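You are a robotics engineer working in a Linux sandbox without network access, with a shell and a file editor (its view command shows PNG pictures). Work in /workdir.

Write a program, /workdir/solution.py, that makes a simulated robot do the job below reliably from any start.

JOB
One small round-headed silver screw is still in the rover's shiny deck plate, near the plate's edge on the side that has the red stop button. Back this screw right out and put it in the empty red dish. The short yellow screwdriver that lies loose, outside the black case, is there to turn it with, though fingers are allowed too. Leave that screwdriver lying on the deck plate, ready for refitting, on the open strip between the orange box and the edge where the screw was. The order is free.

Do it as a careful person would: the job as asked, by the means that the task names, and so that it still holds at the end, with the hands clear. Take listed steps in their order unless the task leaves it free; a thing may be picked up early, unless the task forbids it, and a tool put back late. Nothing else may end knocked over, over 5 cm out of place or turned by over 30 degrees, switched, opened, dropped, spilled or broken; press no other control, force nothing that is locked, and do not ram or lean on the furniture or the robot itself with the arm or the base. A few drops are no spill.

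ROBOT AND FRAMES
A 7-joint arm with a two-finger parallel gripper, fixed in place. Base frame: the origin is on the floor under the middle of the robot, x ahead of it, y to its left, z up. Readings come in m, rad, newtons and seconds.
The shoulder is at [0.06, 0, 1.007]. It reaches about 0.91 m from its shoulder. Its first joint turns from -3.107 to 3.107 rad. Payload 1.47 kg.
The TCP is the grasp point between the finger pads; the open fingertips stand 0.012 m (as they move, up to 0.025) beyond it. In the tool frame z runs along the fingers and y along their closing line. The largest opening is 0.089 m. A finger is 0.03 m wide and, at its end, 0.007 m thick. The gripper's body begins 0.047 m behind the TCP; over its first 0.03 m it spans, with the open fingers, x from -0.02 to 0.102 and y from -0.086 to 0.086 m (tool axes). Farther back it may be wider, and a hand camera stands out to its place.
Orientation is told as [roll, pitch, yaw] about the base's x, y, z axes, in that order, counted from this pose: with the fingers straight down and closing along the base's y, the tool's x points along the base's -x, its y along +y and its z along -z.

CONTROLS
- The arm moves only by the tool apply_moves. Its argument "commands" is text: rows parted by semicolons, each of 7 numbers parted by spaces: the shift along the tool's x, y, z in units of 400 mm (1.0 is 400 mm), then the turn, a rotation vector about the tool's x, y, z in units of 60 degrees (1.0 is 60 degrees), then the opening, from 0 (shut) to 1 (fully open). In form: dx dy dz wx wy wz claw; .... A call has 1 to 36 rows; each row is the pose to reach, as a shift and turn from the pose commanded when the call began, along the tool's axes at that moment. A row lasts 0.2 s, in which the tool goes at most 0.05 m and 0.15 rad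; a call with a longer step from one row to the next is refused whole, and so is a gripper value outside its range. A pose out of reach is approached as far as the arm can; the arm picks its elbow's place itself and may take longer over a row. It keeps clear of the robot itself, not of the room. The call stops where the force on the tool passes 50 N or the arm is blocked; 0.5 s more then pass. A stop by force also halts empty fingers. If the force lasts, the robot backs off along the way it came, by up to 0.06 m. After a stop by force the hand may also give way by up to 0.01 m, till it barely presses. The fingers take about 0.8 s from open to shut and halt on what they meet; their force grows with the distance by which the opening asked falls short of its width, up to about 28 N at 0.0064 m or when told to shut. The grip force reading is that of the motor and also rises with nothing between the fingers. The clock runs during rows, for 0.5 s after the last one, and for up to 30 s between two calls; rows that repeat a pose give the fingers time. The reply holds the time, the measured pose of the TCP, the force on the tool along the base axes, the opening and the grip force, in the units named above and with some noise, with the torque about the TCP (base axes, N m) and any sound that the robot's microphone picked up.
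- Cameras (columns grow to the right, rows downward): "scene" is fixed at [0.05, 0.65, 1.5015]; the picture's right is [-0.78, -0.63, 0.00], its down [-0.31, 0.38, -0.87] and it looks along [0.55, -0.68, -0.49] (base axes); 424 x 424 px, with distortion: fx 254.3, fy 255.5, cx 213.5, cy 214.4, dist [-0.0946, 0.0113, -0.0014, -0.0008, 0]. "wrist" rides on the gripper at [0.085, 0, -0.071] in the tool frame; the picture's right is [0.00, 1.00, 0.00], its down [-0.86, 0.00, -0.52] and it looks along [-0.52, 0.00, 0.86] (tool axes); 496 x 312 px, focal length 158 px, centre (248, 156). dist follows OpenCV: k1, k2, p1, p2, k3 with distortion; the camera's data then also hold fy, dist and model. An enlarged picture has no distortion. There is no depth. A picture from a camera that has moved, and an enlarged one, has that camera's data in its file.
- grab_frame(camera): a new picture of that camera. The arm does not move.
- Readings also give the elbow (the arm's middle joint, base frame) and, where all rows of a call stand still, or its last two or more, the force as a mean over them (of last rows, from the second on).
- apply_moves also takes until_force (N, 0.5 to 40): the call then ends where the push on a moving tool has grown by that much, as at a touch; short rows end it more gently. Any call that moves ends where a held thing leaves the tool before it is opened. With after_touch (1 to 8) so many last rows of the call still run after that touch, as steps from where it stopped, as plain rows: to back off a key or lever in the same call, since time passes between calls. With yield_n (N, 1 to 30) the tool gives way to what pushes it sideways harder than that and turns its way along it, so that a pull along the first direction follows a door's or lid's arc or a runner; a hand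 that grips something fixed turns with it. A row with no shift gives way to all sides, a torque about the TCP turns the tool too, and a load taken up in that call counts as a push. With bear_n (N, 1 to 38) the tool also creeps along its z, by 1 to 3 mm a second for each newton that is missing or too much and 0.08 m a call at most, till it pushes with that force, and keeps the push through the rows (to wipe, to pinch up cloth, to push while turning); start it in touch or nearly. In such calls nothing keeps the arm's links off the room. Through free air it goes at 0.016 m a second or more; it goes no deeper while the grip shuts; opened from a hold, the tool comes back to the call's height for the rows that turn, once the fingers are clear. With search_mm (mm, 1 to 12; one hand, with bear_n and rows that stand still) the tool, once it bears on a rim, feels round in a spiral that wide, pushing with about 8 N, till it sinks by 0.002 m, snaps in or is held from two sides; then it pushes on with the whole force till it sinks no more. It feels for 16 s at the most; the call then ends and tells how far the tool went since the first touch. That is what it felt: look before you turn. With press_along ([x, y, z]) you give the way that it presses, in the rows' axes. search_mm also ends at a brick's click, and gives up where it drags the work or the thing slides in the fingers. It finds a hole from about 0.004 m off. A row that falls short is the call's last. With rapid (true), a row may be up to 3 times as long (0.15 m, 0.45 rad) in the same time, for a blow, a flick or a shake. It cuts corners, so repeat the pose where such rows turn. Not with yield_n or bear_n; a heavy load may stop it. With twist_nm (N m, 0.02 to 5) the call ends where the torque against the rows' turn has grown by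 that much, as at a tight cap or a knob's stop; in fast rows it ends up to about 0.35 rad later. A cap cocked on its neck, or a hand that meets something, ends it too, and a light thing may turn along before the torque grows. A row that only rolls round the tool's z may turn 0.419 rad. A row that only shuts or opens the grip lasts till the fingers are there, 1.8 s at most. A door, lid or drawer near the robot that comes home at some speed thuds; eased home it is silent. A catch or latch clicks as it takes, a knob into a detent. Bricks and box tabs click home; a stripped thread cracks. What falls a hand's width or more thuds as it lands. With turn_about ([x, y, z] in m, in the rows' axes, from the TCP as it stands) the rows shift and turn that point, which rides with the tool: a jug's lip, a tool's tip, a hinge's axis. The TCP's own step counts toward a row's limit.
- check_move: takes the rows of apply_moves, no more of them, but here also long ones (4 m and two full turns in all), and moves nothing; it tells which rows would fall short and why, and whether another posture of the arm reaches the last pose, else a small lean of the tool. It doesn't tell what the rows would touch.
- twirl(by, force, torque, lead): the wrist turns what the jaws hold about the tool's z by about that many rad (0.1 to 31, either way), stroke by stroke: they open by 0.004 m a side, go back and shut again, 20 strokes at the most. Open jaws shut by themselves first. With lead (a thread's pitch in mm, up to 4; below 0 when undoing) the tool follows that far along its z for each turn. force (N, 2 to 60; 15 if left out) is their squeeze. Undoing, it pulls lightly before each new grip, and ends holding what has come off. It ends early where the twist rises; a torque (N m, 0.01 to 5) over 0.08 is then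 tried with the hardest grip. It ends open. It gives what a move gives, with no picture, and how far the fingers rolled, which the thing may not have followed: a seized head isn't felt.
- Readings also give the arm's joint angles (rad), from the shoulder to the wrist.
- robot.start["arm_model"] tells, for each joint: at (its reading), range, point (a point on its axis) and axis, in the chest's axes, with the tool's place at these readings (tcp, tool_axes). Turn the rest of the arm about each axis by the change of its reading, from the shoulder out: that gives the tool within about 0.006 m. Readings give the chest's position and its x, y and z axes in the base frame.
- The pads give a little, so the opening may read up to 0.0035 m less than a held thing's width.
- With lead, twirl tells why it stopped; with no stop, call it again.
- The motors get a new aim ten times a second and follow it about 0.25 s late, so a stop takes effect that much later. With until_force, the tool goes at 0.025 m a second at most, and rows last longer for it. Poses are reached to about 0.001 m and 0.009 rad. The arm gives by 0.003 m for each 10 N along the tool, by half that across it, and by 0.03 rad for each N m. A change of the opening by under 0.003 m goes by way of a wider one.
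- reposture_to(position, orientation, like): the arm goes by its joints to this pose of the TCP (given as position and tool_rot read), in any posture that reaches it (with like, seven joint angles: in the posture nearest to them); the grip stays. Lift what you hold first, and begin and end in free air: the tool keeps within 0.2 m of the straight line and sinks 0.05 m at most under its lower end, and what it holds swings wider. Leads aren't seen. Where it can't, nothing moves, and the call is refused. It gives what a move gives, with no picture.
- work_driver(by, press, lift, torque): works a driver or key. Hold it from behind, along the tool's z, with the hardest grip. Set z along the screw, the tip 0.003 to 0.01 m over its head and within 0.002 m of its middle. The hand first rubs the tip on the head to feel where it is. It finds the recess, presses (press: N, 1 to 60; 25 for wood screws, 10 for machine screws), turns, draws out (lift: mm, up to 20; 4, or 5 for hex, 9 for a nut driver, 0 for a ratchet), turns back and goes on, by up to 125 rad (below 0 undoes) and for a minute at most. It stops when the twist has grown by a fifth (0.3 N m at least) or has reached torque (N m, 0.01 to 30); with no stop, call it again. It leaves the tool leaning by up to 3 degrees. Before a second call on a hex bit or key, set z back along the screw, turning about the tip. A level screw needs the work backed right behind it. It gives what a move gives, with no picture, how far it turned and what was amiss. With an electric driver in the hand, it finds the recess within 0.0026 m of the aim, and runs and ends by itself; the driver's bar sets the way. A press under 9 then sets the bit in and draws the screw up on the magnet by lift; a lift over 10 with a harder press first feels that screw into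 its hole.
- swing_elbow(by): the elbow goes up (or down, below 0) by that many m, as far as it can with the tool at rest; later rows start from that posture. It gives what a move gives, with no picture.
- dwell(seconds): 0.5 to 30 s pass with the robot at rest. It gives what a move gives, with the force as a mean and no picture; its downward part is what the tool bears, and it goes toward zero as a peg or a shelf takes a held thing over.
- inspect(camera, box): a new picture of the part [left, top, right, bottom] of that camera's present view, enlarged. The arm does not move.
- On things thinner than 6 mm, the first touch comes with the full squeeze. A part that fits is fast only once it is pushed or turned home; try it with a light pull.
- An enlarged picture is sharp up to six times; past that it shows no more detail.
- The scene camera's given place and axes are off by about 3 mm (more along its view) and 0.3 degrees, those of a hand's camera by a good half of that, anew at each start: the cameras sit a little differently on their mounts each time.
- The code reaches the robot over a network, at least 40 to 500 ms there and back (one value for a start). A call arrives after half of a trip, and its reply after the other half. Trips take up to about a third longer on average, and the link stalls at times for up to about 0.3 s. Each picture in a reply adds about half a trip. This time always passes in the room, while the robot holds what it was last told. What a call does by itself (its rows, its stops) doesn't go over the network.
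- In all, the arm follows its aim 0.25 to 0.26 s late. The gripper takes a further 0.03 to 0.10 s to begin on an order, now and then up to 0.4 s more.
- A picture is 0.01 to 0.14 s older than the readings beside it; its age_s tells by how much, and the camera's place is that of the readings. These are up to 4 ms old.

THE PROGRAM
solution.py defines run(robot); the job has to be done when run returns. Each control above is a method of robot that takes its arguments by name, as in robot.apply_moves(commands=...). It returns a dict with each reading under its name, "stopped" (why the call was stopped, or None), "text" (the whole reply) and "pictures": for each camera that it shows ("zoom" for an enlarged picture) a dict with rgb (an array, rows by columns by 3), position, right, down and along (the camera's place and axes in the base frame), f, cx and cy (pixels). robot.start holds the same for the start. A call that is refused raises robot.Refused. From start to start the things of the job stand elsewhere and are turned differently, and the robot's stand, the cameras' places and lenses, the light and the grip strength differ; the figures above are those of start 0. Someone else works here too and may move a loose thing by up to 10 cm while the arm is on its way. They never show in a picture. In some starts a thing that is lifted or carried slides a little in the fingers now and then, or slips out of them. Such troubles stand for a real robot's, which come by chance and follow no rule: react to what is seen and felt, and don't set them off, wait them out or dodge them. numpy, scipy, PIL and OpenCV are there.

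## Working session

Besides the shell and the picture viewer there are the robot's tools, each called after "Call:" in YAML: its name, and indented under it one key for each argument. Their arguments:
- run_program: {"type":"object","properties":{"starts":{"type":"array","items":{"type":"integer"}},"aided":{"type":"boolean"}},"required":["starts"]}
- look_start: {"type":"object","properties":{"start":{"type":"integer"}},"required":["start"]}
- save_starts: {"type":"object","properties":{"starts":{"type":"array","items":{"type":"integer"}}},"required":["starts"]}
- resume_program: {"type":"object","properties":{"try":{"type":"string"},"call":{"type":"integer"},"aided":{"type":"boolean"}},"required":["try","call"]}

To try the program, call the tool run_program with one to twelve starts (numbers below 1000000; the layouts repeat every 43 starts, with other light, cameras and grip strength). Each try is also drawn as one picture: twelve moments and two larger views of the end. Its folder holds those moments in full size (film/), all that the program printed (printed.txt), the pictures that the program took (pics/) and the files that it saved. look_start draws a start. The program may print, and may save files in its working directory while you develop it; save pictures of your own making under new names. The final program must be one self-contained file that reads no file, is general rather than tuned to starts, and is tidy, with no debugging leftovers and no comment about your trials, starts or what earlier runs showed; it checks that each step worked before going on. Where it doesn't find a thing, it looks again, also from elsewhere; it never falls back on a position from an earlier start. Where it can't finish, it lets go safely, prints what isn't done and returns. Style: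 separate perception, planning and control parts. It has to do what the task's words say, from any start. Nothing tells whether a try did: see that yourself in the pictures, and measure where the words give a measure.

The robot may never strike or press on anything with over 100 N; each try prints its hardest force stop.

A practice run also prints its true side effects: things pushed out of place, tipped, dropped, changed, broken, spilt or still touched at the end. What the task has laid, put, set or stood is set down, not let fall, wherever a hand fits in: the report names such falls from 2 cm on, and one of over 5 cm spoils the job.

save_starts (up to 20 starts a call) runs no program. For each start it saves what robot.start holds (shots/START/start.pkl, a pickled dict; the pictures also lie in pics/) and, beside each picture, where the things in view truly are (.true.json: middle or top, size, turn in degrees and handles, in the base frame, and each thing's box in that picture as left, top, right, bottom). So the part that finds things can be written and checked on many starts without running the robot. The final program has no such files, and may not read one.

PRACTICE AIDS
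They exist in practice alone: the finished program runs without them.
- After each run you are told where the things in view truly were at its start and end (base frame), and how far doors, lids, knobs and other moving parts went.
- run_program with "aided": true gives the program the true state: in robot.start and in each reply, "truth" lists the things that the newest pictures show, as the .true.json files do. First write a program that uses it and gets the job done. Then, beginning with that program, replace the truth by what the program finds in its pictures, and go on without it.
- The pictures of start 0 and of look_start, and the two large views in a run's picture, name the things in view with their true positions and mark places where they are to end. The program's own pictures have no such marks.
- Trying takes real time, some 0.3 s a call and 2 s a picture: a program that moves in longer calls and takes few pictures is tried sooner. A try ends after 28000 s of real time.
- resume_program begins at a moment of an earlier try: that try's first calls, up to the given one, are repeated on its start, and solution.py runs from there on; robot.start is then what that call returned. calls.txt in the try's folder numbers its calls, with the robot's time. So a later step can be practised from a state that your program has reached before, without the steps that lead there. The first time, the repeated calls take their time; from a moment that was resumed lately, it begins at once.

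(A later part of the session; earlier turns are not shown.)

Call:
run_program:
  starts: [26,27,28,29,30]

```text
start 26: the program ran to its end; ended at 199 s after 115 calls; force stops 0; side effects: none; picture: runs/035_start26/film.png
truly, at the start (base frame, m): red parts dish middle [0.499, -0.302, 0.767], turned 14.0 degrees; short cross screwdriver middle [0.304, -0.183, 0.76], turned -129.0 degrees; rover deck top [0.529, -0.414, 1.068], turned -135.0 degrees; red stop button middle [0.446, -0.476, 1.138], slid to 0.0 (shut 0.0, open 0.006); helix antenna middle [0.585, -0.398, 1.324], turned -135.0 degrees; rear port wheel middle [0.227, -0.365, 0.878], turned to -4.7 degrees (shut 0.0, open 360.0)
truly, at the end (base frame, m): deck screw middle [0.474, -0.278, 0.758], turned -124.0 degrees; red parts dish middle [0.499, -0.302, 0.767], turned 14.0 degrees; short cross screwdriver middle [0.537, -0.369, 1.078], turned 46.0 degrees; rover deck top [0.529, -0.413, 1.068], turned -135.0 degrees; helix antenna middle [0.586, -0.397, 1.324], turned -135.0 degrees; red stop button middle [0.446, -0.475, 1.138], slid to 0.0 (shut 0.0, open 0.006); camera wing knob middle [0.709, -0.395, 1.236], turned to -0.0 degrees (shut -90.0, open 0.0); black cable loop middle [0.662, -0.5, 1.184], slid to -0.0 (shut 0.0, open 0.018); orange box lid middle [0.617, -0.567, 1.187], turned to 5.8 degrees (shut 6.0, open 118.0); camera head middle [0.772, -0.39, 1.228], turned to -0.0 degrees (shut 0.0, open 50.0); battery pack middle [0.619, -0.583, 1.108], turned -135.0 degrees; rover middle [0.618, -0.475, 1.053], turned -135.0 degrees; whip aerial middle [0.793, -0.517, 1.304], turned -135.0 degrees; helix antenna middle [0.787, -0.585, 1.337], turned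 -135.0 degrees; rear port wheel middle [0.228, -0.365, 0.878], turned to -4.5 degrees (shut 0.0, open 360.0)
truly, parts that move: red stop button slides from 0 (shut) to 6 (open) mm: 0 at the start, 0 to 0 on the way, 0 at the end; rear port wheel turns from 0 (shut) to 360 (open) degrees: -4.7 at the start, -4.7 to -4.5 on the way, -4.5 at the end; orange box lid turns from 6 (shut) to 118 (open) degrees: 5.8 at the start, 5.8 to 5.8 on the way, 5.8 at the end; camera head turns from 0 (shut) to 50 (open) degrees: -0 at the start, -0 to -0 on the way, -0 at the end; battery isolator knob turns from 0 (shut) to 90 (open) degrees: 90 at the start, 90 to 90 on the way, 90 at the end; front port wheel turns from 0 (shut) to 360 (open) degrees: 2.3 at the start, 2.3 to 2.6 on the way, 2.6 at the end; mouse scroll wheel turns from 0 (shut) to 360 (open) degrees: 0 at the start, 0 to 0 on the way, 0 at the end; camera wing knob turns from -90 (shut) to 0 (open) degrees: -0 at the start, -0 to -0 on the way, -0 at the end

start 27: the program ran to its end; ended at 195 s after 100 calls; force stops 0; side effects: none; picture: runs/035_start27/film.png
truly, at the start (base frame, m): red parts dish middle [0.431, -0.307, 0.767], turned 71.0 degrees; short cross screwdriver middle [0.36, -0.121, 0.76], turned 59.0 degrees; rover deck top [0.493, -0.449, 1.068], turned -135.0 degrees; helix antenna middle [0.55, -0.433, 1.324], turned -135.0 degrees; red stop button middle [0.411, -0.511, 1.138], slid to 0.0 (shut 0.0, open 0.006); front port wheel middle [0.558, -0.105, 0.878], turned to 2.3 degrees (shut 0.0, open 360.0)
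truly, at the end (base frame, m): deck screw middle [0.405, -0.275, 0.758], turned 17.0 degrees; red parts dish middle [0.431, -0.307, 0.767], turned 71.0 degrees; short cross screwdriver middle [0.499, -0.406, 1.078], turned 45.0 degrees; rover deck top [0.494, -0.449, 1.068], turned -135.0 degrees; red stop button middle [0.411, -0.511, 1.138], slid to 0.0 (shut 0.0, open 0.006); helix antenna middle [0.55, -0.433, 1.324], turned -135.0 degrees; orange box lid middle [0.582, -0.603, 1.187], turned to 5.8 degrees (shut 6.0, open 118.0); camera wing knob middle [0.674, -0.431, 1.236], turned to -0.0 degrees (shut -90.0, open 0.0); battery pack middle [0.583, -0.619, 1.108], turned -135.0 degrees; rover middle [0.583, -0.51, 1.053], turned -135.0 degrees; camera head middle [0.736, -0.425, 1.228], turned to -0.0 degrees (shut 0.0, open 50.0); whip aerial middle [0.758, -0.552, 1.304], turned -135.0 degrees; rear port wheel middle [0.192, -0.4, 0.878], turned to -4.5 degrees (shut 0.0, open 360.0); helix antenna middle [0.752, -0.62, 1.337], turned -135.0 degrees
truly, parts that move: red stop button slides from 0 (shut) to 6 (open) mm: 0 at the start, 0 to 0 on the way, 0 at the end; front port wheel turns from 0 (shut) to 360 (open) degrees: 2.3 at the start, 2.3 to 2.5 on the way, 2.5 at the end; black cable loop slides from 0 (shut) to 18 (open) mm: -0 at the start, -0 to -0 on the way, -0 at the end; orange box lid turns from 6 (shut) to 118 (open) degrees: 5.8 at the start, 5.8 to 5.8 on the way, 5.8 at the end; camera head turns from 0 (shut) to 50 (open) degrees: -0 at the start, -0 to -0 on the way, -0 at the end; rear port wheel turns from 0 (shut) to 360 (open) degrees: -4.7 at the start, -4.7 to -4.5 on the way, -4.5 at the end; battery isolator knob turns from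 0 (shut) to 90 (open) degrees: 90 at the start, 90 to 90 on the way, 90 at the end; camera wing knob turns from -90 (shut) to 0 (open) degrees: -0 at the start, -0 to -0 on the way, -0 at the end

start 28: the program ran to its end; ended at 258 s after 115 calls; force stops 0; side effects: none; picture: runs/035_start28/film.png
truly, at the start (base frame, m): deck screw middle [0.153, -0.566, 1.073], turned -180.0 degrees; red parts dish middle [0.086, -0.407, 0.767], turned -66.0 degrees; short cross screwdriver middle [0.221, -0.458, 0.76], turned 87.0 degrees; rover deck top [0.081, -0.616, 1.068], turned -180.0 degrees; helix antenna middle [0.132, -0.645, 1.324], turned -180.0 degrees; red stop button middle [-0.021, -0.602, 1.138], slid to 0.0 (shut 0.0, open 0.006); camera wing knob middle [0.221, -0.731, 1.236], turned to -0.0 degrees (shut -90.0, open 0.0); black cable loop middle [0.114, -0.772, 1.184], slid to -0.0 (shut 0.0, open 0.018); camera head middle [0.269, -0.771, 1.228], turned to -0.0 degrees (shut 0.0, open 50.0); orange box lid middle [0.034, -0.788, 1.187], turned to 5.8 degrees (shut 6.0, open 118.0); rear port wheel middle [-0.098, -0.369, 0.878], turned to -4.7 degrees (shut 0.0, open 360.0)
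truly, at the end (base frame, m): deck screw middle [0.117, -0.432, 0.758], turned 66.0 degrees; red parts dish middle [0.086, -0.407, 0.767], turned -66.0 degrees; short cross screwdriver middle [0.116, -0.589, 1.078], turned 0.0 degrees; rover deck top [0.082, -0.616, 1.068], turned -180.0 degrees; helix antenna middle [0.133, -0.645, 1.324], turned -180.0 degrees; red stop button middle [-0.021, -0.602, 1.138], slid to 0.0 (shut 0.0, open 0.006); camera wing knob middle [0.222, -0.731, 1.236], turned to -0.0 degrees (shut -90.0, open 0.0); black cable loop middle [0.114, -0.772, 1.184], slid to -0.0 (shut 0.0, open 0.018); camera head middle [0.27, -0.771, 1.228], turned to -0.0 degrees (shut 0.0, open 50.0); orange box lid middle [0.035, -0.788, 1.187], turned to 5.8 degrees (shut 6.0, open 118.0); rover middle [0.101, -0.723, 1.053], turned -180.0 degrees; battery pack middle [0.025, -0.8, 1.108], turned -180.0 degrees; whip aerial middle [0.195, -0.876, 1.304], turned -180.0 degrees; helix antenna middle [0.142, -0.92, 1.337], turned -180.0 degrees; front port wheel middle [0.371, -0.419, 0.878], turned to 2.6 degrees (shut 0.0, open 360.0); rear port wheel middle [-0.097, -0.369, 0.878], turned to -4.4 degrees (shut 0.0, open 360.0)
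truly, parts that move: red stop button slides from 0 (shut) to 6 (open) mm: 0 at the start, 0 to 0 on the way, 0 at the end; camera wing knob turns from -90 (shut) to 0 (open) degrees: -0 at the start, -0 to -0 on the way, -0 at the end; black cable loop slides from 0 (shut) to 18 (open) mm: -0 at the start, -0 to -0 on the way, -0 at the end; camera head turns from 0 (shut) to 50 (open) degrees: -0 at the start, -0 to -0 on the way, -0 at the end; orange box lid turns from 6 (shut) to 118 (open) degrees: 5.8 at the start, 5.8 to 5.8 on the way, 5.8 at the end; rear port wheel turns from 0 (shut) to 360 (open) degrees: -4.7 at the start, -4.7 to -4.4 on the way, -4.4 at the end; battery isolator knob turns from 0 (shut) to 90 (open) degrees: 90 at the start, 90 to 90 on the way, 90 at the end; front port wheel turns from 0 (shut) to 360 (open) degrees: 2.3 at the start, 2.3 to 2.6 on the way, 2.6 at the end

start 29: the simulator could not run this start; take another

start 30: the program ran to its end; ended at 171 s after 102 calls; force stops 0; side effects: none; picture: runs/035_start30/film.png
truly, at the start (base frame, m): red parts dish middle [0.464, 0.09, 0.767], turned -49.0 degrees; short cross screwdriver middle [0.319, 0.238, 0.76], turned 80.0 degrees; rover deck top [0.666, 0.081, 1.068], turned -90.0 degrees; front port wheel middle [0.469, 0.37, 0.878], turned to 2.3 degrees (shut 0.0, open 360.0); helix antenna middle [0.695, 0.133, 1.324], turned -90.0 degrees
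truly, at the end (base frame, m): deck screw middle [0.462, 0.088, 0.765], turned -23.0 degrees; red parts dish middle [0.464, 0.09, 0.767], turned -49.0 degrees; short cross screwdriver middle [0.64, 0.114, 1.078], turned 90.0 degrees; rover deck top [0.666, 0.082, 1.068], turned -90.0 degrees; helix antenna middle [0.695, 0.133, 1.324], turned -90.0 degrees; red stop button middle [0.652, -0.021, 1.138], slid to 0.0 (shut 0.0, open 0.006); camera wing knob middle [0.781, 0.222, 1.236], turned to -0.0 degrees (shut -90.0, open 0.0); black cable loop middle [0.822, 0.114, 1.184], slid to -0.0 (shut 0.0, open 0.018); orange box lid middle [0.838, 0.035, 1.187], turned to 5.8 degrees (shut 6.0, open 118.0); camera head middle [0.821, 0.27, 1.228], turned to -0.0 degrees (shut 0.0, open 50.0); battery pack middle [0.85, 0.025, 1.108], turned -90.0 degrees; rover middle [0.773, 0.101, 1.053], turned -90.0 degrees; whip aerial middle [0.926, 0.195, 1.304], turned -90.0 degrees; helix antenna middle [0.97, 0.143, 1.337], turned -90.0 degrees; rear port wheel middle [0.419, -0.097, 0.878], turned to -4.5 degrees (shut 0.0, open 360.0)
truly, parts that move: front port wheel turns from 0 (shut) to 360 (open) degrees: 2.3 at the start, 2.3 to 2.5 on the way, 2.5 at the end; red stop button slides from 0 (shut) to 6 (open) mm: 0 at the start, 0 to 0 on the way, 0 at the end; orange box lid turns from 6 (shut) to 118 (open) degrees: 5.8 at the start, 5.8 to 5.8 on the way, 5.8 at the end; black cable loop slides from 0 (shut) to 18 (open) mm: -0 at the start, -0 to -0 on the way, -0 at the end; camera wing knob turns from -90 (shut) to 0 (open) degrees: -0 at the start, -0 to -0 on the way, -0 at the end; camera head turns from 0 (shut) to 50 (open) degrees: -0 at the start, -0 to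 -0 on the way, -0 at the end; rear port wheel turns from 0 (shut) to 360 (open) degrees: -4.7 at the start, -4.7 to -4.5 on the way, -4.5 at the end; battery isolator knob turns from 0 (shut) to 90 (open) degrees: 90 at the start, 90 to 90 on the way, 90 at the end
```

Call:
run_program:
  starts: [31,32,33,34,35,36]

```text
start 31: the program ran to its end; ended at 199 s after 104 calls; force stops 0; side effects: none; picture: runs/036_start31/film.png
truly, at the start (base frame, m): red parts dish middle [0.575, -0.159, 0.767], turned 106.0 degrees; short cross screwdriver middle [0.442, 0.049, 0.76], turned 95.0 degrees; rover deck top [0.766, -0.119, 1.068], turned -90.0 degrees
truly, at the end (base frame, m): deck screw middle [0.581, -0.119, 0.758], turned 157.0 degrees; red parts dish middle [0.575, -0.159, 0.767], turned 106.0 degrees; short cross screwdriver middle [0.754, -0.086, 1.078], turned 90.0 degrees; rover deck top [0.766, -0.118, 1.068], turned -90.0 degrees; red stop button middle [0.752, -0.22, 1.138], slid to 0.0 (shut 0.0, open 0.006); helix antenna middle [0.795, -0.067, 1.324], turned -90.0 degrees; orange box lid middle [0.938, -0.165, 1.187], turned to 5.8 degrees (shut 6.0, open 118.0); camera wing knob middle [0.881, 0.022, 1.236], turned to -0.0 degrees (shut -90.0, open 0.0); battery pack middle [0.95, -0.175, 1.108], turned -90.0 degrees; rover middle [0.873, -0.099, 1.053], turned -90.0 degrees; camera head middle [0.921, 0.07, 1.228], turned to -0.0 degrees (shut 0.0, open 50.0); whip aerial middle [1.026, -0.005, 1.304], turned -90.0 degrees; rear port wheel middle [0.519, -0.297, 0.878], turned to -4.4 degrees (shut 0.0, open 360.0); helix antenna middle [1.07, -0.057, 1.337], turned -90.0 degrees
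truly, parts that move: red stop button slides from 0 (shut) to 6 (open) mm: 0 at the start, 0 to 0 on the way, 0 at the end; orange box lid turns from 6 (shut) to 118 (open) degrees: 5.8 at the start, 5.8 to 5.8 on the way, 5.8 at the end; rear port wheel turns from 0 (shut) to 360 (open) degrees: -4.8 at the start, -4.8 to -4.4 on the way, -4.4 at the end; camera head turns from 0 (shut) to 50 (open) degrees: -0 at the start, -0 to -0 on the way, -0 at the end; battery isolator knob turns from 0 (shut) to 90 (open) degrees: 90 at the start, 90 to 90 on the way, 90 at the end; front port wheel turns from 0 (shut) to 360 (open) degrees: 2.3 at the start, 2.3 to 2.6 on the way, 2.6 at the end; camera wing knob turns from -90 (shut) to 0 (open) degrees: -0 at the start, -0 to -0 on the way, -0 at the end

start 32: the program ran to its end; ended at 168 s after 96 calls; force stops 0; side effects: none; picture: runs/036_start32/film.png
truly, at the start (base frame, m): deck screw middle [0.362, 0.579, 1.073], turned -45.0 degrees; red parts dish middle [0.285, 0.465, 0.767], turned -119.0 degrees; short cross screwdriver middle [0.192, 0.343, 0.76], turned -37.0 degrees; rover deck top [0.449, 0.564, 1.068], turned -45.0 degrees; red stop button middle [0.511, 0.481, 1.138], slid to 0.0 (shut 0.0, open 0.006); rear port wheel middle [0.4, 0.263, 0.878], turned to -4.7 degrees (shut 0.0, open 360.0); helix antenna middle [0.433, 0.621, 1.324], turned -45.0 degrees
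truly, at the end (base frame, m): deck screw middle [0.283, 0.462, 0.765], turned -37.0 degrees; red parts dish middle [0.285, 0.465, 0.767], turned -119.0 degrees; short cross screwdriver middle [0.411, 0.572, 1.078], turned 135.0 degrees; rover deck top [0.448, 0.565, 1.068], turned -45.0 degrees; helix antenna middle [0.433, 0.621, 1.324], turned -45.0 degrees; red stop button middle [0.51, 0.482, 1.138], slid to 0.0 (shut 0.0, open 0.006); camera wing knob middle [0.43, 0.745, 1.236], turned to -0.0 degrees (shut -90.0, open 0.0); camera head middle [0.425, 0.807, 1.228], turned to -0.0 degrees (shut 0.0, open 50.0); orange box lid middle [0.603, 0.653, 1.187], turned to 5.8 degrees (shut 6.0, open 118.0); battery pack middle [0.619, 0.654, 1.108], turned -45.0 degrees; rover middle [0.51, 0.654, 1.053], turned -45.0 degrees; whip aerial middle [0.552, 0.828, 1.304], turned -45.0 degrees; helix antenna middle [0.62, 0.823, 1.337], turned -45.0 degrees; front port wheel middle [0.104, 0.629, 0.878], turned to 2.6 degrees (shut 0.0, open 360.0)
truly, parts that move: red stop button slides from 0 (shut) to 6 (open) mm: 0 at the start, 0 to 0 on the way, 0 at the end; rear port wheel turns from 0 (shut) to 360 (open) degrees: -4.7 at the start, -4.7 to -4.4 on the way, -4.4 at the end; orange box lid turns from 6 (shut) to 118 (open) degrees: 5.8 at the start, 5.8 to 5.8 on the way, 5.8 at the end; camera wing knob turns from -90 (shut) to 0 (open) degrees: -0 at the start, -0 to -0 on the way, -0 at the end; camera head turns from 0 (shut) to 50 (open) degrees: -0 at the start, -0 to -0 on the way, -0 at the end; battery isolator knob turns from 0 (shut) to 90 (open) degrees: 90 at the start, 90 to 90 on the way, 90 at the end; front port wheel turns from 0 (shut) to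 360 (open) degrees: 2.3 at the start, 2.3 to 2.6 on the way, 2.6 at the end; mouse scroll wheel turns from 0 (shut) to 360 (open) degrees: 0 at the start, 0 to 0 on the way, 0 at the end

start 33: the program ran to its end; ended at 276 s after 152 calls; force stops 0; side effects: none; picture: runs/036_start33/film.png
truly, at the start (base frame, m): deck screw middle [0.402, 0.468, 1.073], turned -45.0 degrees; red parts dish middle [0.487, 0.331, 0.77], turned 177.0 degrees; short cross screwdriver middle [0.272, 0.429, 0.76], turned 168.0 degrees; rover deck top [0.49, 0.453, 1.067], turned -45.0 degrees; red stop button middle [0.552, 0.37, 1.137], slid to 0.0 (shut 0.0, open 0.006); rear port wheel middle [0.442, 0.151, 0.878], turned to -1.1 degrees (shut 0.0, open 360.0); helix antenna middle [0.474, 0.509, 1.324], turned -45.0 degrees
truly, at the end (base frame, m): deck screw middle [0.47, 0.338, 0.768], turned -150.0 degrees; red parts dish middle [0.487, 0.331, 0.77], turned 177.0 degrees; short cross screwdriver middle [0.452, 0.459, 1.078], turned 133.0 degrees; rover deck top [0.49, 0.452, 1.067], turned -45.0 degrees; red stop button middle [0.552, 0.37, 1.137], slid to 0.0 (shut 0.0, open 0.006); helix antenna middle [0.474, 0.509, 1.324], turned -45.0 degrees; black cable loop middle [0.577, 0.585, 1.183], slid to -0.0 (shut 0.0, open 0.018); camera wing knob middle [0.472, 0.632, 1.236], turned to -0.0 degrees (shut -90.0, open 0.0); orange box lid middle [0.644, 0.54, 1.187], turned to 5.8 degrees (shut 6.0, open 118.0); battery pack middle [0.66, 0.542, 1.107], turned -45.0 degrees; camera head middle [0.466, 0.695, 1.228], turned to -0.0 degrees (shut 0.0, open 50.0); rover middle [0.552, 0.542, 1.053], turned -45.0 degrees; whip aerial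 middle [0.594, 0.716, 1.304], turned -45.0 degrees; rear port wheel middle [0.442, 0.151, 0.878], turned to -1.1 degrees (shut 0.0, open 360.0)
truly, parts that move: red stop button slides from 0 (shut) to 6 (open) mm: 0 at the start, 0 to 0 on the way, 0 at the end; rear port wheel turns from 0 (shut) to 360 (open) degrees: -1.1 at the start, -1.1 to -1.1 on the way, -1.1 at the end; orange box lid turns from 6 (shut) to 118 (open) degrees: 5.8 at the start, 5.8 to 5.8 on the way, 5.8 at the end; black cable loop slides from 0 (shut) to 18 (open) mm: -0 at the start, -0 to -0 on the way, -0 at the end; camera wing knob turns from -90 (shut) to 0 (open) degrees: -0 at the start, -0 to -0 on the way, -0 at the end; camera head turns from 0 (shut) to 50 (open) degrees: -0 at the start, -0 to -0 on the way, -0 at the end; battery isolator knob turns from 0 (shut) to 90 (open) degrees: 90 at the start, 90 to 90 on the way, 90 at the end; front port wheel turns from 0 (shut) to 360 (open) degrees: -0.7 at the start, -0.9 to -0.7 on the way, -0.9 at the end

start 34: the program ran to its end; ended at 186 s after 110 calls; force stops 0; side effects: none; picture: runs/036_start34/film.png
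truly, at the start (base frame, m): red parts dish middle [0.474, 0.183, 0.767], turned 157.0 degrees; short cross screwdriver middle [0.35, 0.262, 0.76], turned -90.0 degrees; rover deck top [0.666, 0.181, 1.068], turned -90.0 degrees; red stop button middle [0.652, 0.079, 1.138], slid to 0.0 (shut 0.0, open 0.006); rear port wheel middle [0.419, 0.003, 0.878], turned to -4.7 degrees (shut 0.0, open 360.0); helix antenna middle [0.695, 0.232, 1.324], turned -90.0 degrees
truly, at the end (base frame, m): deck screw middle [0.487, 0.199, 0.765], turned -70.0 degrees; red parts dish middle [0.474, 0.183, 0.767], turned 157.0 degrees; short cross screwdriver middle [0.645, 0.216, 1.078], turned 89.0 degrees; rover deck top [0.666, 0.182, 1.068], turned -90.0 degrees; helix antenna middle [0.695, 0.233, 1.324], turned -90.0 degrees; red stop button middle [0.652, 0.079, 1.138], slid to 0.0 (shut 0.0, open 0.006); camera wing knob middle [0.781, 0.322, 1.236], turned to -0.0 degrees (shut -90.0, open 0.0); camera head middle [0.821, 0.37, 1.228], turned to -0.0 degrees (shut 0.0, open 50.0); orange box lid middle [0.838, 0.135, 1.187], turned to 5.8 degrees (shut 6.0, open 118.0); rover middle [0.773, 0.201, 1.053], turned -90.0 degrees; battery pack middle [0.85, 0.125, 1.108], turned -90.0 degrees; whip aerial middle [0.926, 0.295, 1.304], turned -90.0 degrees; front port wheel middle [0.469, 0.471, 0.878], turned to 2.6 degrees (shut 0.0, open 360.0); rear port wheel middle [0.419, 0.003, 0.878], turned to -4.5 degrees (shut 0.0, open 360.0); helix antenna middle [0.97, 0.243, 1.337], turned -90.0 degrees
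truly, parts that move: red stop button slides from 0 (shut) to 6 (open) mm: 0 at the start, 0 to 0 on the way, 0 at the end; rear port wheel turns from 0 (shut) to 360 (open) degrees: -4.7 at the start, -4.7 to -4.5 on the way, -4.5 at the end; orange box lid turns from 6 (shut) to 118 (open) degrees: 5.8 at the start, 5.8 to 5.8 on the way, 5.8 at the end; camera wing knob turns from -90 (shut) to 0 (open) degrees: -0 at the start, -0 to -0 on the way, -0 at the end; camera head turns from 0 (shut) to 50 (open) degrees: -0 at the start, -0 to -0 on the way, -0 at the end; battery isolator knob turns from 0 (shut) to 90 (open) degrees: 90 at the start, 90 to 90 on the way, 90 at the end; front port wheel turns from 0 (shut) to 360 (open) degrees: 2.3 at the start, 2.3 to 2.6 on the way, 2.6 at the end; black cable loop slides from 0 (shut) to 18 (open) mm: -0 at the start, -0 to -0 on the way, -0 at the end

start 35: the program ran to its end; ended at 275 s after 141 calls; force stops 0; side effects: none; picture: runs/036_start35/film.png
truly, at the start (base frame, m): red parts dish middle [0.516, 0.116, 0.767], turned -55.0 degrees; short cross screwdriver middle [0.436, 0.274, 0.76], turned 19.0 degrees; rover deck top [0.716, 0.131, 1.068], turned -90.0 degrees
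truly, at the end (base frame, m): deck screw middle [0.521, 0.155, 0.758], turned 152.0 degrees; red parts dish middle [0.516, 0.116, 0.767], turned -55.0 degrees; short cross screwdriver middle [0.693, 0.167, 1.078], turned 90.0 degrees; rover deck top [0.716, 0.132, 1.068], turned -90.0 degrees; red stop button middle [0.702, 0.029, 1.138], slid to 0.0 (shut 0.0, open 0.006); helix antenna middle [0.745, 0.183, 1.324], turned -90.0 degrees; black cable loop middle [0.872, 0.164, 1.184], slid to -0.0 (shut 0.0, open 0.018); orange box lid middle [0.888, 0.085, 1.187], turned to 5.8 degrees (shut 6.0, open 118.0); camera wing knob middle [0.831, 0.272, 1.236], turned to -0.0 degrees (shut -90.0, open 0.0); battery pack middle [0.9, 0.075, 1.108], turned -90.0 degrees; camera head middle [0.871, 0.32, 1.228], turned to -0.0 degrees (shut 0.0, open 50.0); rover middle [0.823, 0.151, 1.053], turned -90.0 degrees; whip aerial middle [0.976, 0.245, 1.304], turned -90.0 degrees; helix antenna middle [1.02, 0.193, 1.337], turned -90.0 degrees; rear port wheel middle [0.469, -0.047, 0.878], turned to -4.5 degrees (shut 0.0, open 360.0)
truly, parts that move: red stop button slides from 0 (shut) to 6 (open) mm: 0 at the start, 0 to 0 on the way, 0 at the end; orange box lid turns from 6 (shut) to 118 (open) degrees: 5.8 at the start, 5.8 to 5.8 on the way, 5.8 at the end; black cable loop slides from 0 (shut) to 18 (open) mm: -0 at the start, -0 to -0 on the way, -0 at the end; camera wing knob turns from -90 (shut) to 0 (open) degrees: -0 at the start, -0 to -0 on the way, -0 at the end; camera head turns from 0 (shut) to 50 (open) degrees: -0 at the start, -0 to -0 on the way, -0 at the end; rear port wheel turns from 0 (shut) to 360 (open) degrees: -4.7 at the start, -4.7 to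 -4.5 on the way, -4.5 at the end; battery isolator knob turns from 0 (shut) to 90 (open) degrees: 90 at the start, 90 to 90 on the way, 90 at the end; front port wheel turns from 0 (shut) to 360 (open) degrees: 2.3 at the start, 2.3 to 2.6 on the way, 2.6 at the end

start 36: the simulator could not run this start; take another
```

Call:
run_program:
  starts: [37,38,39,40,41,42]

```text
start 37: the program ran to its end; ended at 264 s after 144 calls; force stops 0; side effects: none; picture: runs/037_start37/film.png
truly, at the start (base frame, m): red parts dish middle [0.58, 0.155, 0.767], turned -139.0 degrees; short cross screwdriver middle [0.4, 0.162, 0.76], turned -90.0 degrees; rover deck top [0.716, 0.081, 1.068], turned -90.0 degrees; red stop button middle [0.702, -0.021, 1.138], slid to 0.0 (shut 0.0, open 0.006); helix antenna middle [0.745, 0.132, 1.324], turned -90.0 degrees
truly, at the end (base frame, m): deck screw middle [0.558, 0.145, 0.765], turned -137.0 degrees; red parts dish middle [0.58, 0.155, 0.767], turned -139.0 degrees; short cross screwdriver middle [0.697, 0.116, 1.078], turned 88.0 degrees; rover deck top [0.716, 0.082, 1.068], turned -90.0 degrees; red stop button middle [0.702, -0.021, 1.138], slid to 0.0 (shut 0.0, open 0.006); helix antenna middle [0.745, 0.133, 1.324], turned -90.0 degrees; orange box lid middle [0.888, 0.035, 1.187], turned to 5.8 degrees (shut 6.0, open 118.0); camera wing knob middle [0.831, 0.222, 1.236], turned to -0.0 degrees (shut -90.0, open 0.0); battery pack middle [0.9, 0.025, 1.108], turned -90.0 degrees; rover middle [0.823, 0.101, 1.053], turned -90.0 degrees; camera head middle [0.871, 0.27, 1.228], turned to -0.0 degrees (shut 0.0, open 50.0); rear port wheel middle [0.469, -0.097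, 0.878], turned to -4.5 degrees (shut 0.0, open 360.0); whip aerial middle [0.976, 0.195, 1.304], turned -90.0 degrees; helix antenna middle [1.02, 0.143, 1.337], turned -90.0 degrees
truly, parts that move: red stop button slides from 0 (shut) to 6 (open) mm: 0 at the start, 0 to 0 on the way, 0 at the end; orange box lid turns from 6 (shut) to 118 (open) degrees: 5.8 at the start, 5.8 to 5.8 on the way, 5.8 at the end; camera head turns from 0 (shut) to 50 (open) degrees: -0 at the start, -0 to -0 on the way, -0 at the end; rear port wheel turns from 0 (shut) to 360 (open) degrees: -4.7 at the start, -4.7 to -4.5 on the way, -4.5 at the end; battery isolator knob turns from 0 (shut) to 90 (open) degrees: 90 at the start, 90 to 90 on the way, 90 at the end; front port wheel turns from 0 (shut) to 360 (open) degrees: 2.3 at the start, 2.3 to 2.6 on the way, 2.6 at the end; mouse scroll wheel turns from 0 (shut) to 360 (open) degrees: 0 at the start, 0 to 0 on the way, 0 at the end; camera wing knob turns from -90 (shut) to 0 (open) degrees: -0 at the start, -0 to -0 on the way, -0 at the end

start 38: the program ran to its end; ended at 194 s after 112 calls; force stops 0; side effects: none; picture: runs/037_start38/film.png
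truly, at the start (base frame, m): red parts dish middle [0.495, 0.079, 0.767], turned 95.0 degrees; short cross screwdriver middle [0.35, 0.112, 0.76], turned -90.0 degrees; rover deck top [0.666, 0.031, 1.068], turned -90.0 degrees; red stop button middle [0.652, -0.071, 1.138], slid to 0.0 (shut 0.0, open 0.006); helix antenna middle [0.695, 0.082, 1.324], turned -90.0 degrees; rear port wheel middle [0.419, -0.147, 0.878], turned to -4.7 degrees (shut 0.0, open 360.0)
truly, at the end (base frame, m): deck screw middle [0.518, 0.045, 0.758], turned 60.0 degrees; red parts dish middle [0.495, 0.079, 0.767], turned 95.0 degrees; short cross screwdriver middle [0.639, 0.063, 1.078], turned 89.0 degrees; rover deck top [0.666, 0.032, 1.068], turned -90.0 degrees; helix antenna middle [0.695, 0.083, 1.324], turned -90.0 degrees; red stop button middle [0.652, -0.071, 1.138], slid to 0.0 (shut 0.0, open 0.006); camera wing knob middle [0.781, 0.172, 1.236], turned to -0.0 degrees (shut -90.0, open 0.0); black cable loop middle [0.822, 0.064, 1.184], slid to -0.0 (shut 0.0, open 0.018); orange box lid middle [0.838, -0.015, 1.187], turned to 5.8 degrees (shut 6.0, open 118.0); camera head middle [0.821, 0.22, 1.228], turned to -0.0 degrees (shut 0.0, open 50.0); battery pack middle [0.85, -0.025, 1.108], turned -90.0 degrees; rover middle [0.773, 0.051, 1.053], turned -90.0 degrees; whip aerial middle [0.926, 0.145, 1.304], turned -90.0 degrees; helix antenna middle [0.97, 0.093, 1.337], turned -90.0 degrees; rear port wheel middle [0.419, -0.147, 0.878], turned to -4.5 degrees (shut 0.0, open 360.0)
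truly, parts that move: red stop button slides from 0 (shut) to 6 (open) mm: 0 at the start, 0 to 0 on the way, 0 at the end; rear port wheel turns from 0 (shut) to 360 (open) degrees: -4.7 at the start, -4.7 to -4.5 on the way, -4.5 at the end; orange box lid turns from 6 (shut) to 118 (open) degrees: 5.8 at the start, 5.8 to 5.8 on the way, 5.8 at the end; black cable loop slides from 0 (shut) to 18 (open) mm: -0 at the start, -0 to -0 on the way, -0 at the end; camera wing knob turns from -90 (shut) to 0 (open) degrees: -0 at the start, -0 to -0 on the way, -0 at the end; camera head turns from 0 (shut) to 50 (open) degrees: -0 at the start, -0 to -0 on the way, -0 at the end; battery isolator knob turns from 0 (shut) to 90 (open) degrees: 90 at the start, 90 to 90 on the way, 90 at the end; front port wheel turns from 0 (shut) to 360 (open) degrees: 2.3 at the start, 2.3 to 2.6 on the way, 2.6 at the end

start 39: the simulator could not run this start; take another

start 40: the program ran to its end; ended at 179 s after 108 calls; force stops 0; side effects: none; picture: runs/037_start40/film.png
truly, at the start (base frame, m): red parts dish middle [0.385, -0.101, 0.767], turned -81.0 degrees; short cross screwdriver middle [0.634, 0.016, 0.76], turned 67.0 degrees; rover deck top [0.719, -0.078, 1.067], turned -89.0 degrees; red stop button middle [0.705, -0.181, 1.137], slid to 0.0 (shut 0.0, open 0.006); helix antenna middle [0.747, -0.027, 1.324], turned -89.0 degrees; rear port wheel middle [0.472, -0.258, 0.877], turned to 0.7 degrees (shut 0.0, open 360.0)
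truly, at the end (base frame, m): deck screw middle [0.38, -0.101, 0.765], turned -118.0 degrees; red parts dish middle [0.385, -0.101, 0.767], turned -81.0 degrees; short cross screwdriver middle [0.694, -0.046, 1.078], turned 90.0 degrees; rover deck top [0.719, -0.078, 1.067], turned -89.0 degrees; helix antenna middle [0.747, -0.027, 1.324], turned -89.0 degrees; red stop button middle [0.705, -0.181, 1.137], slid to 0.0 (shut 0.0, open 0.006); camera wing knob middle [0.833, 0.062, 1.236], turned to -0.0 degrees (shut -90.0, open 0.0); black cable loop middle [0.874, -0.045, 1.183], slid to -0.0 (shut 0.0, open 0.018); orange box lid middle [0.89, -0.124, 1.187], turned to 5.8 degrees (shut 6.0, open 118.0); camera head middle [0.872, 0.111, 1.228], turned to -0.0 degrees (shut 0.0, open 50.0); battery pack middle [0.903, -0.134, 1.107], turned -89.0 degrees; rover middle [0.825, -0.058, 1.053], turned -89.0 degrees; whip aerial middle [0.978, 0.036, 1.304], turned -89.0 degrees; battery isolator knob middle [0.862, -0.274, 1.026], turned to 90.0 degrees (shut 0.0, open 90.0); helix antenna middle [1.022, -0.016, 1.337], turned -89.0 degrees; rear port wheel middle [0.472, -0.258, 0.877], turned to 0.7 degrees (shut 0.0, open 360.0)
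truly, parts that move: red stop button slides from 0 (shut) to 6 (open) mm: 0 at the start, 0 to 0 on the way, 0 at the end; rear port wheel turns from 0 (shut) to 360 (open) degrees: 0.7 at the start, 0.7 to 0.7 on the way, 0.7 at the end; orange box lid turns from 6 (shut) to 118 (open) degrees: 5.8 at the start, 5.8 to 5.8 on the way, 5.8 at the end; camera head turns from 0 (shut) to 50 (open) degrees: -0 at the start, -0 to -0 on the way, -0 at the end; battery isolator knob turns from 0 (shut) to 90 (open) degrees: 90 at the start, 90 to 90 on the way, 90 at the end; front port wheel turns from 0 (shut) to 360 (open) degrees: -2.1 at the start, -2.2 to -2.1 on the way, -2.2 at the end; black cable loop slides from 0 (shut) to 18 (open) mm: -0 at the start, -0 to -0 on the way, -0 at the end; camera wing knob turns from -90 (shut) to 0 (open) degrees: -0 at the start, -0 to -0 on the way, -0 at the end

start 41: the program ran to its end; ended at 205 s after 120 calls; force stops 0; side effects: none; picture: runs/037_start41/film.png
truly, at the start (base frame, m): red parts dish middle [0.518, 0.089, 0.767], turned 35.0 degrees; short cross screwdriver middle [0.35, 0.112, 0.76], turned -90.0 degrees; rover deck top [0.666, 0.031, 1.068], turned -90.0 degrees
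truly, at the end (base frame, m): deck screw middle [0.478, 0.085, 0.758], turned -111.0 degrees; red parts dish middle [0.518, 0.089, 0.767], turned 35.0 degrees; short cross screwdriver middle [0.642, 0.064, 1.078], turned 90.0 degrees; rover deck top [0.666, 0.032, 1.068], turned -90.0 degrees; helix antenna middle [0.695, 0.083, 1.324], turned -90.0 degrees; red stop button middle [0.652, -0.071, 1.138], slid to 0.0 (shut 0.0, open 0.006); camera wing knob middle [0.781, 0.172, 1.236], turned to -0.0 degrees (shut -90.0, open 0.0); black cable loop middle [0.822, 0.064, 1.184], slid to -0.0 (shut 0.0, open 0.018); orange box lid middle [0.838, -0.015, 1.187], turned to 5.8 degrees (shut 6.0, open 118.0); camera head middle [0.821, 0.22, 1.228], turned to -0.0 degrees (shut 0.0, open 50.0); battery pack middle [0.85, -0.025, 1.108], turned -90.0 degrees; rover middle [0.773, 0.051, 1.053], turned -90.0 degrees; whip aerial middle [0.926, 0.145, 1.304], turned -90.0 degrees; helix antenna middle [0.97, 0.093, 1.337], turned -90.0 degrees; rear port wheel middle [0.419, -0.147, 0.878], turned to -4.5 degrees (shut 0.0, open 360.0)
truly, parts that move: red stop button slides from 0 (shut) to 6 (open) mm: 0 at the start, 0 to 0 on the way, 0 at the end; orange box lid turns from 6 (shut) to 118 (open) degrees: 5.8 at the start, 5.8 to 5.8 on the way, 5.8 at the end; black cable loop slides from 0 (shut) to 18 (open) mm: -0 at the start, -0 to -0 on the way, -0 at the end; camera wing knob turns from -90 (shut) to 0 (open) degrees: -0 at the start, -0 to -0 on the way, -0 at the end; camera head turns from 0 (shut) to 50 (open) degrees: -0 at the start, -0 to -0 on the way, -0 at the end; rear port wheel turns from 0 (shut) to 360 (open) degrees: -4.7 at the start, -4.7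 to -4.5 on the way, -4.5 at the end; battery isolator knob turns from 0 (shut) to 90 (open) degrees: 90 at the start, 90 to 90 on the way, 90 at the end; front port wheel turns from 0 (shut) to 360 (open) degrees: 2.3 at the start, 2.3 to 2.6 on the way, 2.6 at the end

start 42: the program ran to its end; ended at 171 s after 103 calls; force stops 0; side effects: none; picture: runs/037_start42/film.png
truly, at the start (base frame, m): red parts dish middle [0.482, 0.098, 0.767], turned 122.0 degrees; short cross screwdriver middle [0.427, 0.282, 0.76], turned 32.0 degrees; rover deck top [0.666, 0.131, 1.068], turned -90.0 degrees; red stop button middle [0.652, 0.029, 1.138], slid to 0.0 (shut 0.0, open 0.006); helix antenna middle [0.695, 0.182, 1.324], turned -90.0 degrees; rear port wheel middle [0.419, -0.047, 0.878], turned to -4.7 degrees (shut 0.0, open 360.0)
truly, at the end (base frame, m): deck screw middle [0.49, 0.115, 0.765], turned 44.0 degrees; red parts dish middle [0.482, 0.098, 0.767], turned 122.0 degrees; short cross screwdriver middle [0.644, 0.163, 1.078], turned 89.0 degrees; rover deck top [0.666, 0.132, 1.068], turned -90.0 degrees; helix antenna middle [0.695, 0.183, 1.324], turned -90.0 degrees; red stop button middle [0.652, 0.029, 1.138], slid to 0.0 (shut 0.0, open 0.006); camera wing knob middle [0.781, 0.272, 1.236], turned to -0.0 degrees (shut -90.0, open 0.0); camera head middle [0.821, 0.32, 1.228], turned to -0.0 degrees (shut 0.0, open 50.0); orange box lid middle [0.838, 0.085, 1.187], turned to 5.8 degrees (shut 6.0, open 118.0); rover middle [0.773, 0.151, 1.053], turned -90.0 degrees; battery pack middle [0.85, 0.075, 1.108], turned -90.0 degrees; front port wheel middle [0.469, 0.421, 0.878], turned to 2.6 degrees (shut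 0.0, open 360.0); whip aerial middle [0.926, 0.245, 1.304], turned -90.0 degrees; rear port wheel middle [0.419, -0.047, 0.878], turned to -4.5 degrees (shut 0.0, open 360.0)
truly, parts that move: red stop button slides from 0 (shut) to 6 (open) mm: 0 at the start, 0 to 0 on the way, 0 at the end; rear port wheel turns from 0 (shut) to 360 (open) degrees: -4.7 at the start, -4.7 to -4.5 on the way, -4.5 at the end; orange box lid turns from 6 (shut) to 118 (open) degrees: 5.8 at the start, 5.8 to 5.8 on the way, 5.8 at the end; battery isolator knob turns from 0 (shut) to 90 (open) degrees: 90 at the start, 90 to 90 on the way, 90 at the end; camera head turns from 0 (shut) to 50 (open) degrees: -0 at the start, -0 to -0 on the way, -0 at the end; front port wheel turns from 0 (shut) to 360 (open) degrees: 2.3 at the start, 2.3 to 2.6 on the way, 2.6 at the end; black cable loop slides from 0 (shut) to 18 (open) mm: -0 at the start, -0 to -0 on the way, -0 at the end; camera wing knob turns from -90 (shut) to 0 (open) degrees: -0 at the start, -0 to -0 on the way, -0 at the end
```

```bash
cd /workdir && cat runs/03[567]_start*/printed.txt | sort | uniq -c; ls runs/036_start33; L=""; for r in runs/03[567]_start*; do f=$(ls $r/pics/*wrist.png 2>/dev/null | tail -1); [ -n "$f" ] && L="$L $f"; done; python3 - $L <<'E'
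import sys,cv2,numpy as np,glob,os
def mos(fs,out):
    ims=[]
    for f in fs:
        im=cv2.resize(cv2.imread(f),(372,234)); cv2.putText(im,f.split('/')[1][4:],(3,14),0,0.5,(0,255,255),1); ims.append(im)
    while len(ims)%4: ims.append(ims[0]*0)
    cv2.imwrite(out,np.vstack([np.hstack(ims[i:i+4]) for i in range(0,len(ims),4)]))
mos(sys.argv[1:],'tmp/m.png')
mos([sorted(glob.glob(os.path.dirname(f)+'/*zoom.png'))[-1] for f in sys.argv[1:]],'tmp/m2.png')
E
```

```text
calls.txt
film
film.png
pics
printed.txt
solution.py
```

View /workdir/tmp/m.png

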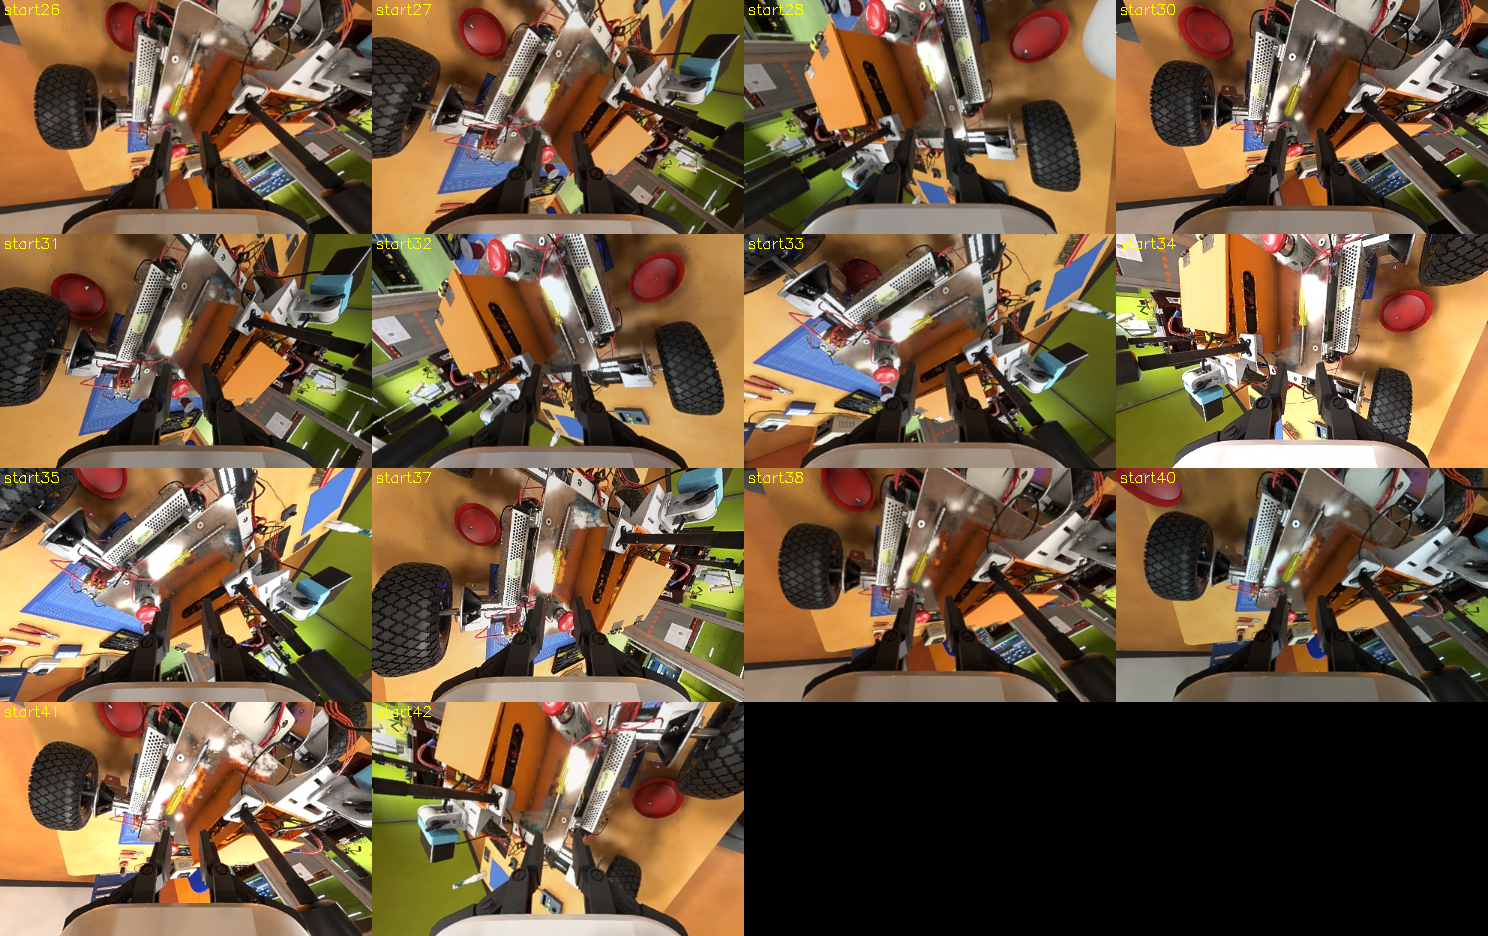

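View /workdir/tmp/m2.png

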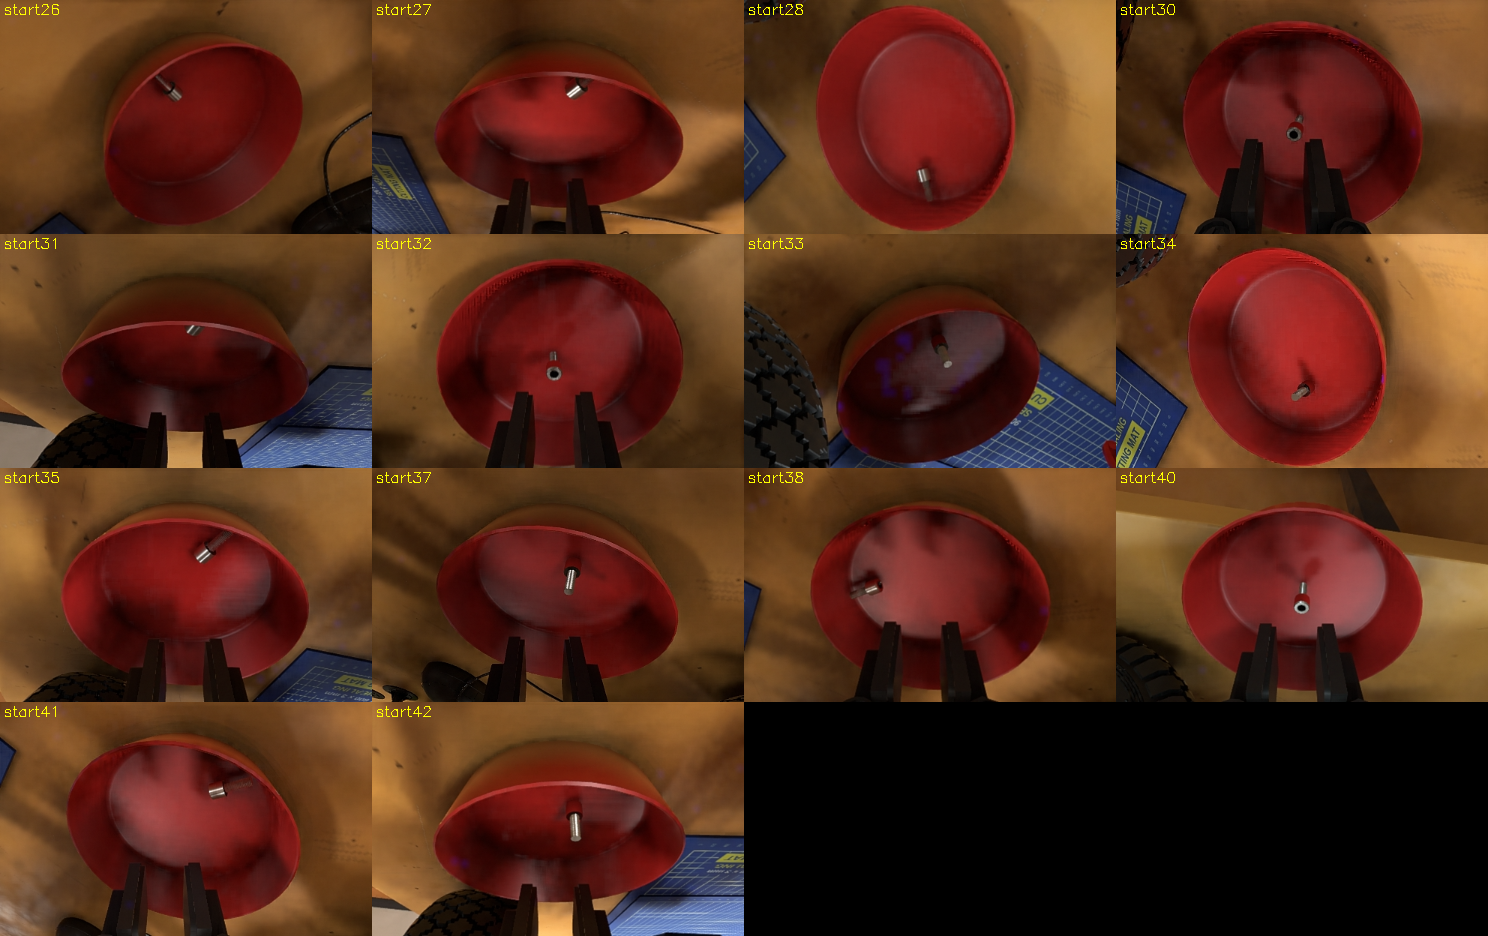

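```bash
cd /workdir && cat > tmp/seq.py <<'E'
import sys,cv2,numpy as np,glob
rows=[]
for r in sys.argv[2:]:
    fs=sorted(glob.glob(f'runs/{r}/pics/*.png'))
    fs=[f for f in fs if int(f.split('/')[-1][:3])>60][-24:]
    ims=[]
    for f in fs:
        im=cv2.resize(cv2.imread(f),(200,126)); cv2.putText(im,r[9:]+':'+f.split('/')[-1][:5],(3,12),0,0.42,(0,255,255),1); ims.append(im)
    while len(ims)%8: ims.append(ims[0]*0)
    rows+=[np.hstack(ims[i:i+8]) for i in range(0,len(ims),8)]
cv2.imwrite(sys.argv[1],np.vstack(rows))
E
python3 tmp/seq.py tmp/m.png 036_start33 036_start35 037_start37
for r in runs/03[567]_start*; do [ -f $r/calls.txt ] && echo $r $(awk '{print substr($4,1,1)}' $r/calls.txt | tr -d '\n' | sed 's/^.*aaaaaaaaaaaaaaaa//'); done
```

```text
runs/035_start26 rrrgrgrgdgagaaaairrdirrrgrgaaagaagaagarrrrrrrdgaaaaardgrdgrdg
runs/035_start27 rrrgrgrgdgagaaaairgrgaaagaagaagarrrrdgaaaaardg
runs/035_start28 rrgrgrgdgagaaaairdirrrrrgrgrgaaagaagaaaarrrrrrrrrdaaaaarrdgrd
runs/035_start30 rrgrgrgdgagaaaairgrgaaagaagaagarrrrdgaaaaarrdgrdgrdg
runs/036_start31 rrgrgrgrgdgrgdgagaaaairgrgrgaaagaagaagarrrrdgaaaaarrdg
runs/036_start32 rrgrgrgdgagaaaairgaaagaagaagarrrrdgaaaaarrdg
runs/036_start33 rrrgrgrgrgdgrgdgagaaaairrrdirrgrgaaagaagaaagarragrrrdgrgrgaaagaagaagarrrrrrrrrrrdgaaaaaaarrdg
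runs/036_start34 rrrgrgdgagaaaairdirgaaagaagrgrgrgaaagaagaagarrrrdgaaaaardg
runs/036_start35 rrgrgrgdgrgdgagaaaairgrgaaagaagrdgrdgrrdgrrrdgrrrrrdgrrrrdgrgrgaaagaagaagarrrrdgaaaaarrdg
runs/037_start37 rrrgrgrgdgagaaaairgrrrrrgrgaaagaagaagaagrgaaagaagaagaragrgrgaaagaagaagarrrrrrrrdgaaaaaaarrdg
runs/037_start38 rrrgrgdgagaaaairrrrrgrgaaagaagaagarrrrrrrrrdgaaaaardgrdgrdg
runs/037_start40 rrrgrgdgagaaaairrrrgrgaaagaagaaagarrrrrrdgaaaaarrdgrdgrdg
runs/037_start41 rrrgrgdgrgdgagaaaairgrrrrgrgrgaaagaagaagarrrrrrrrrrdgaaaaardgrdgrdg
runs/037_start42 rrrgrgdgagaaaairgrgaaagaagaagarrrrrrrrdgaaaaaaarrdg
```

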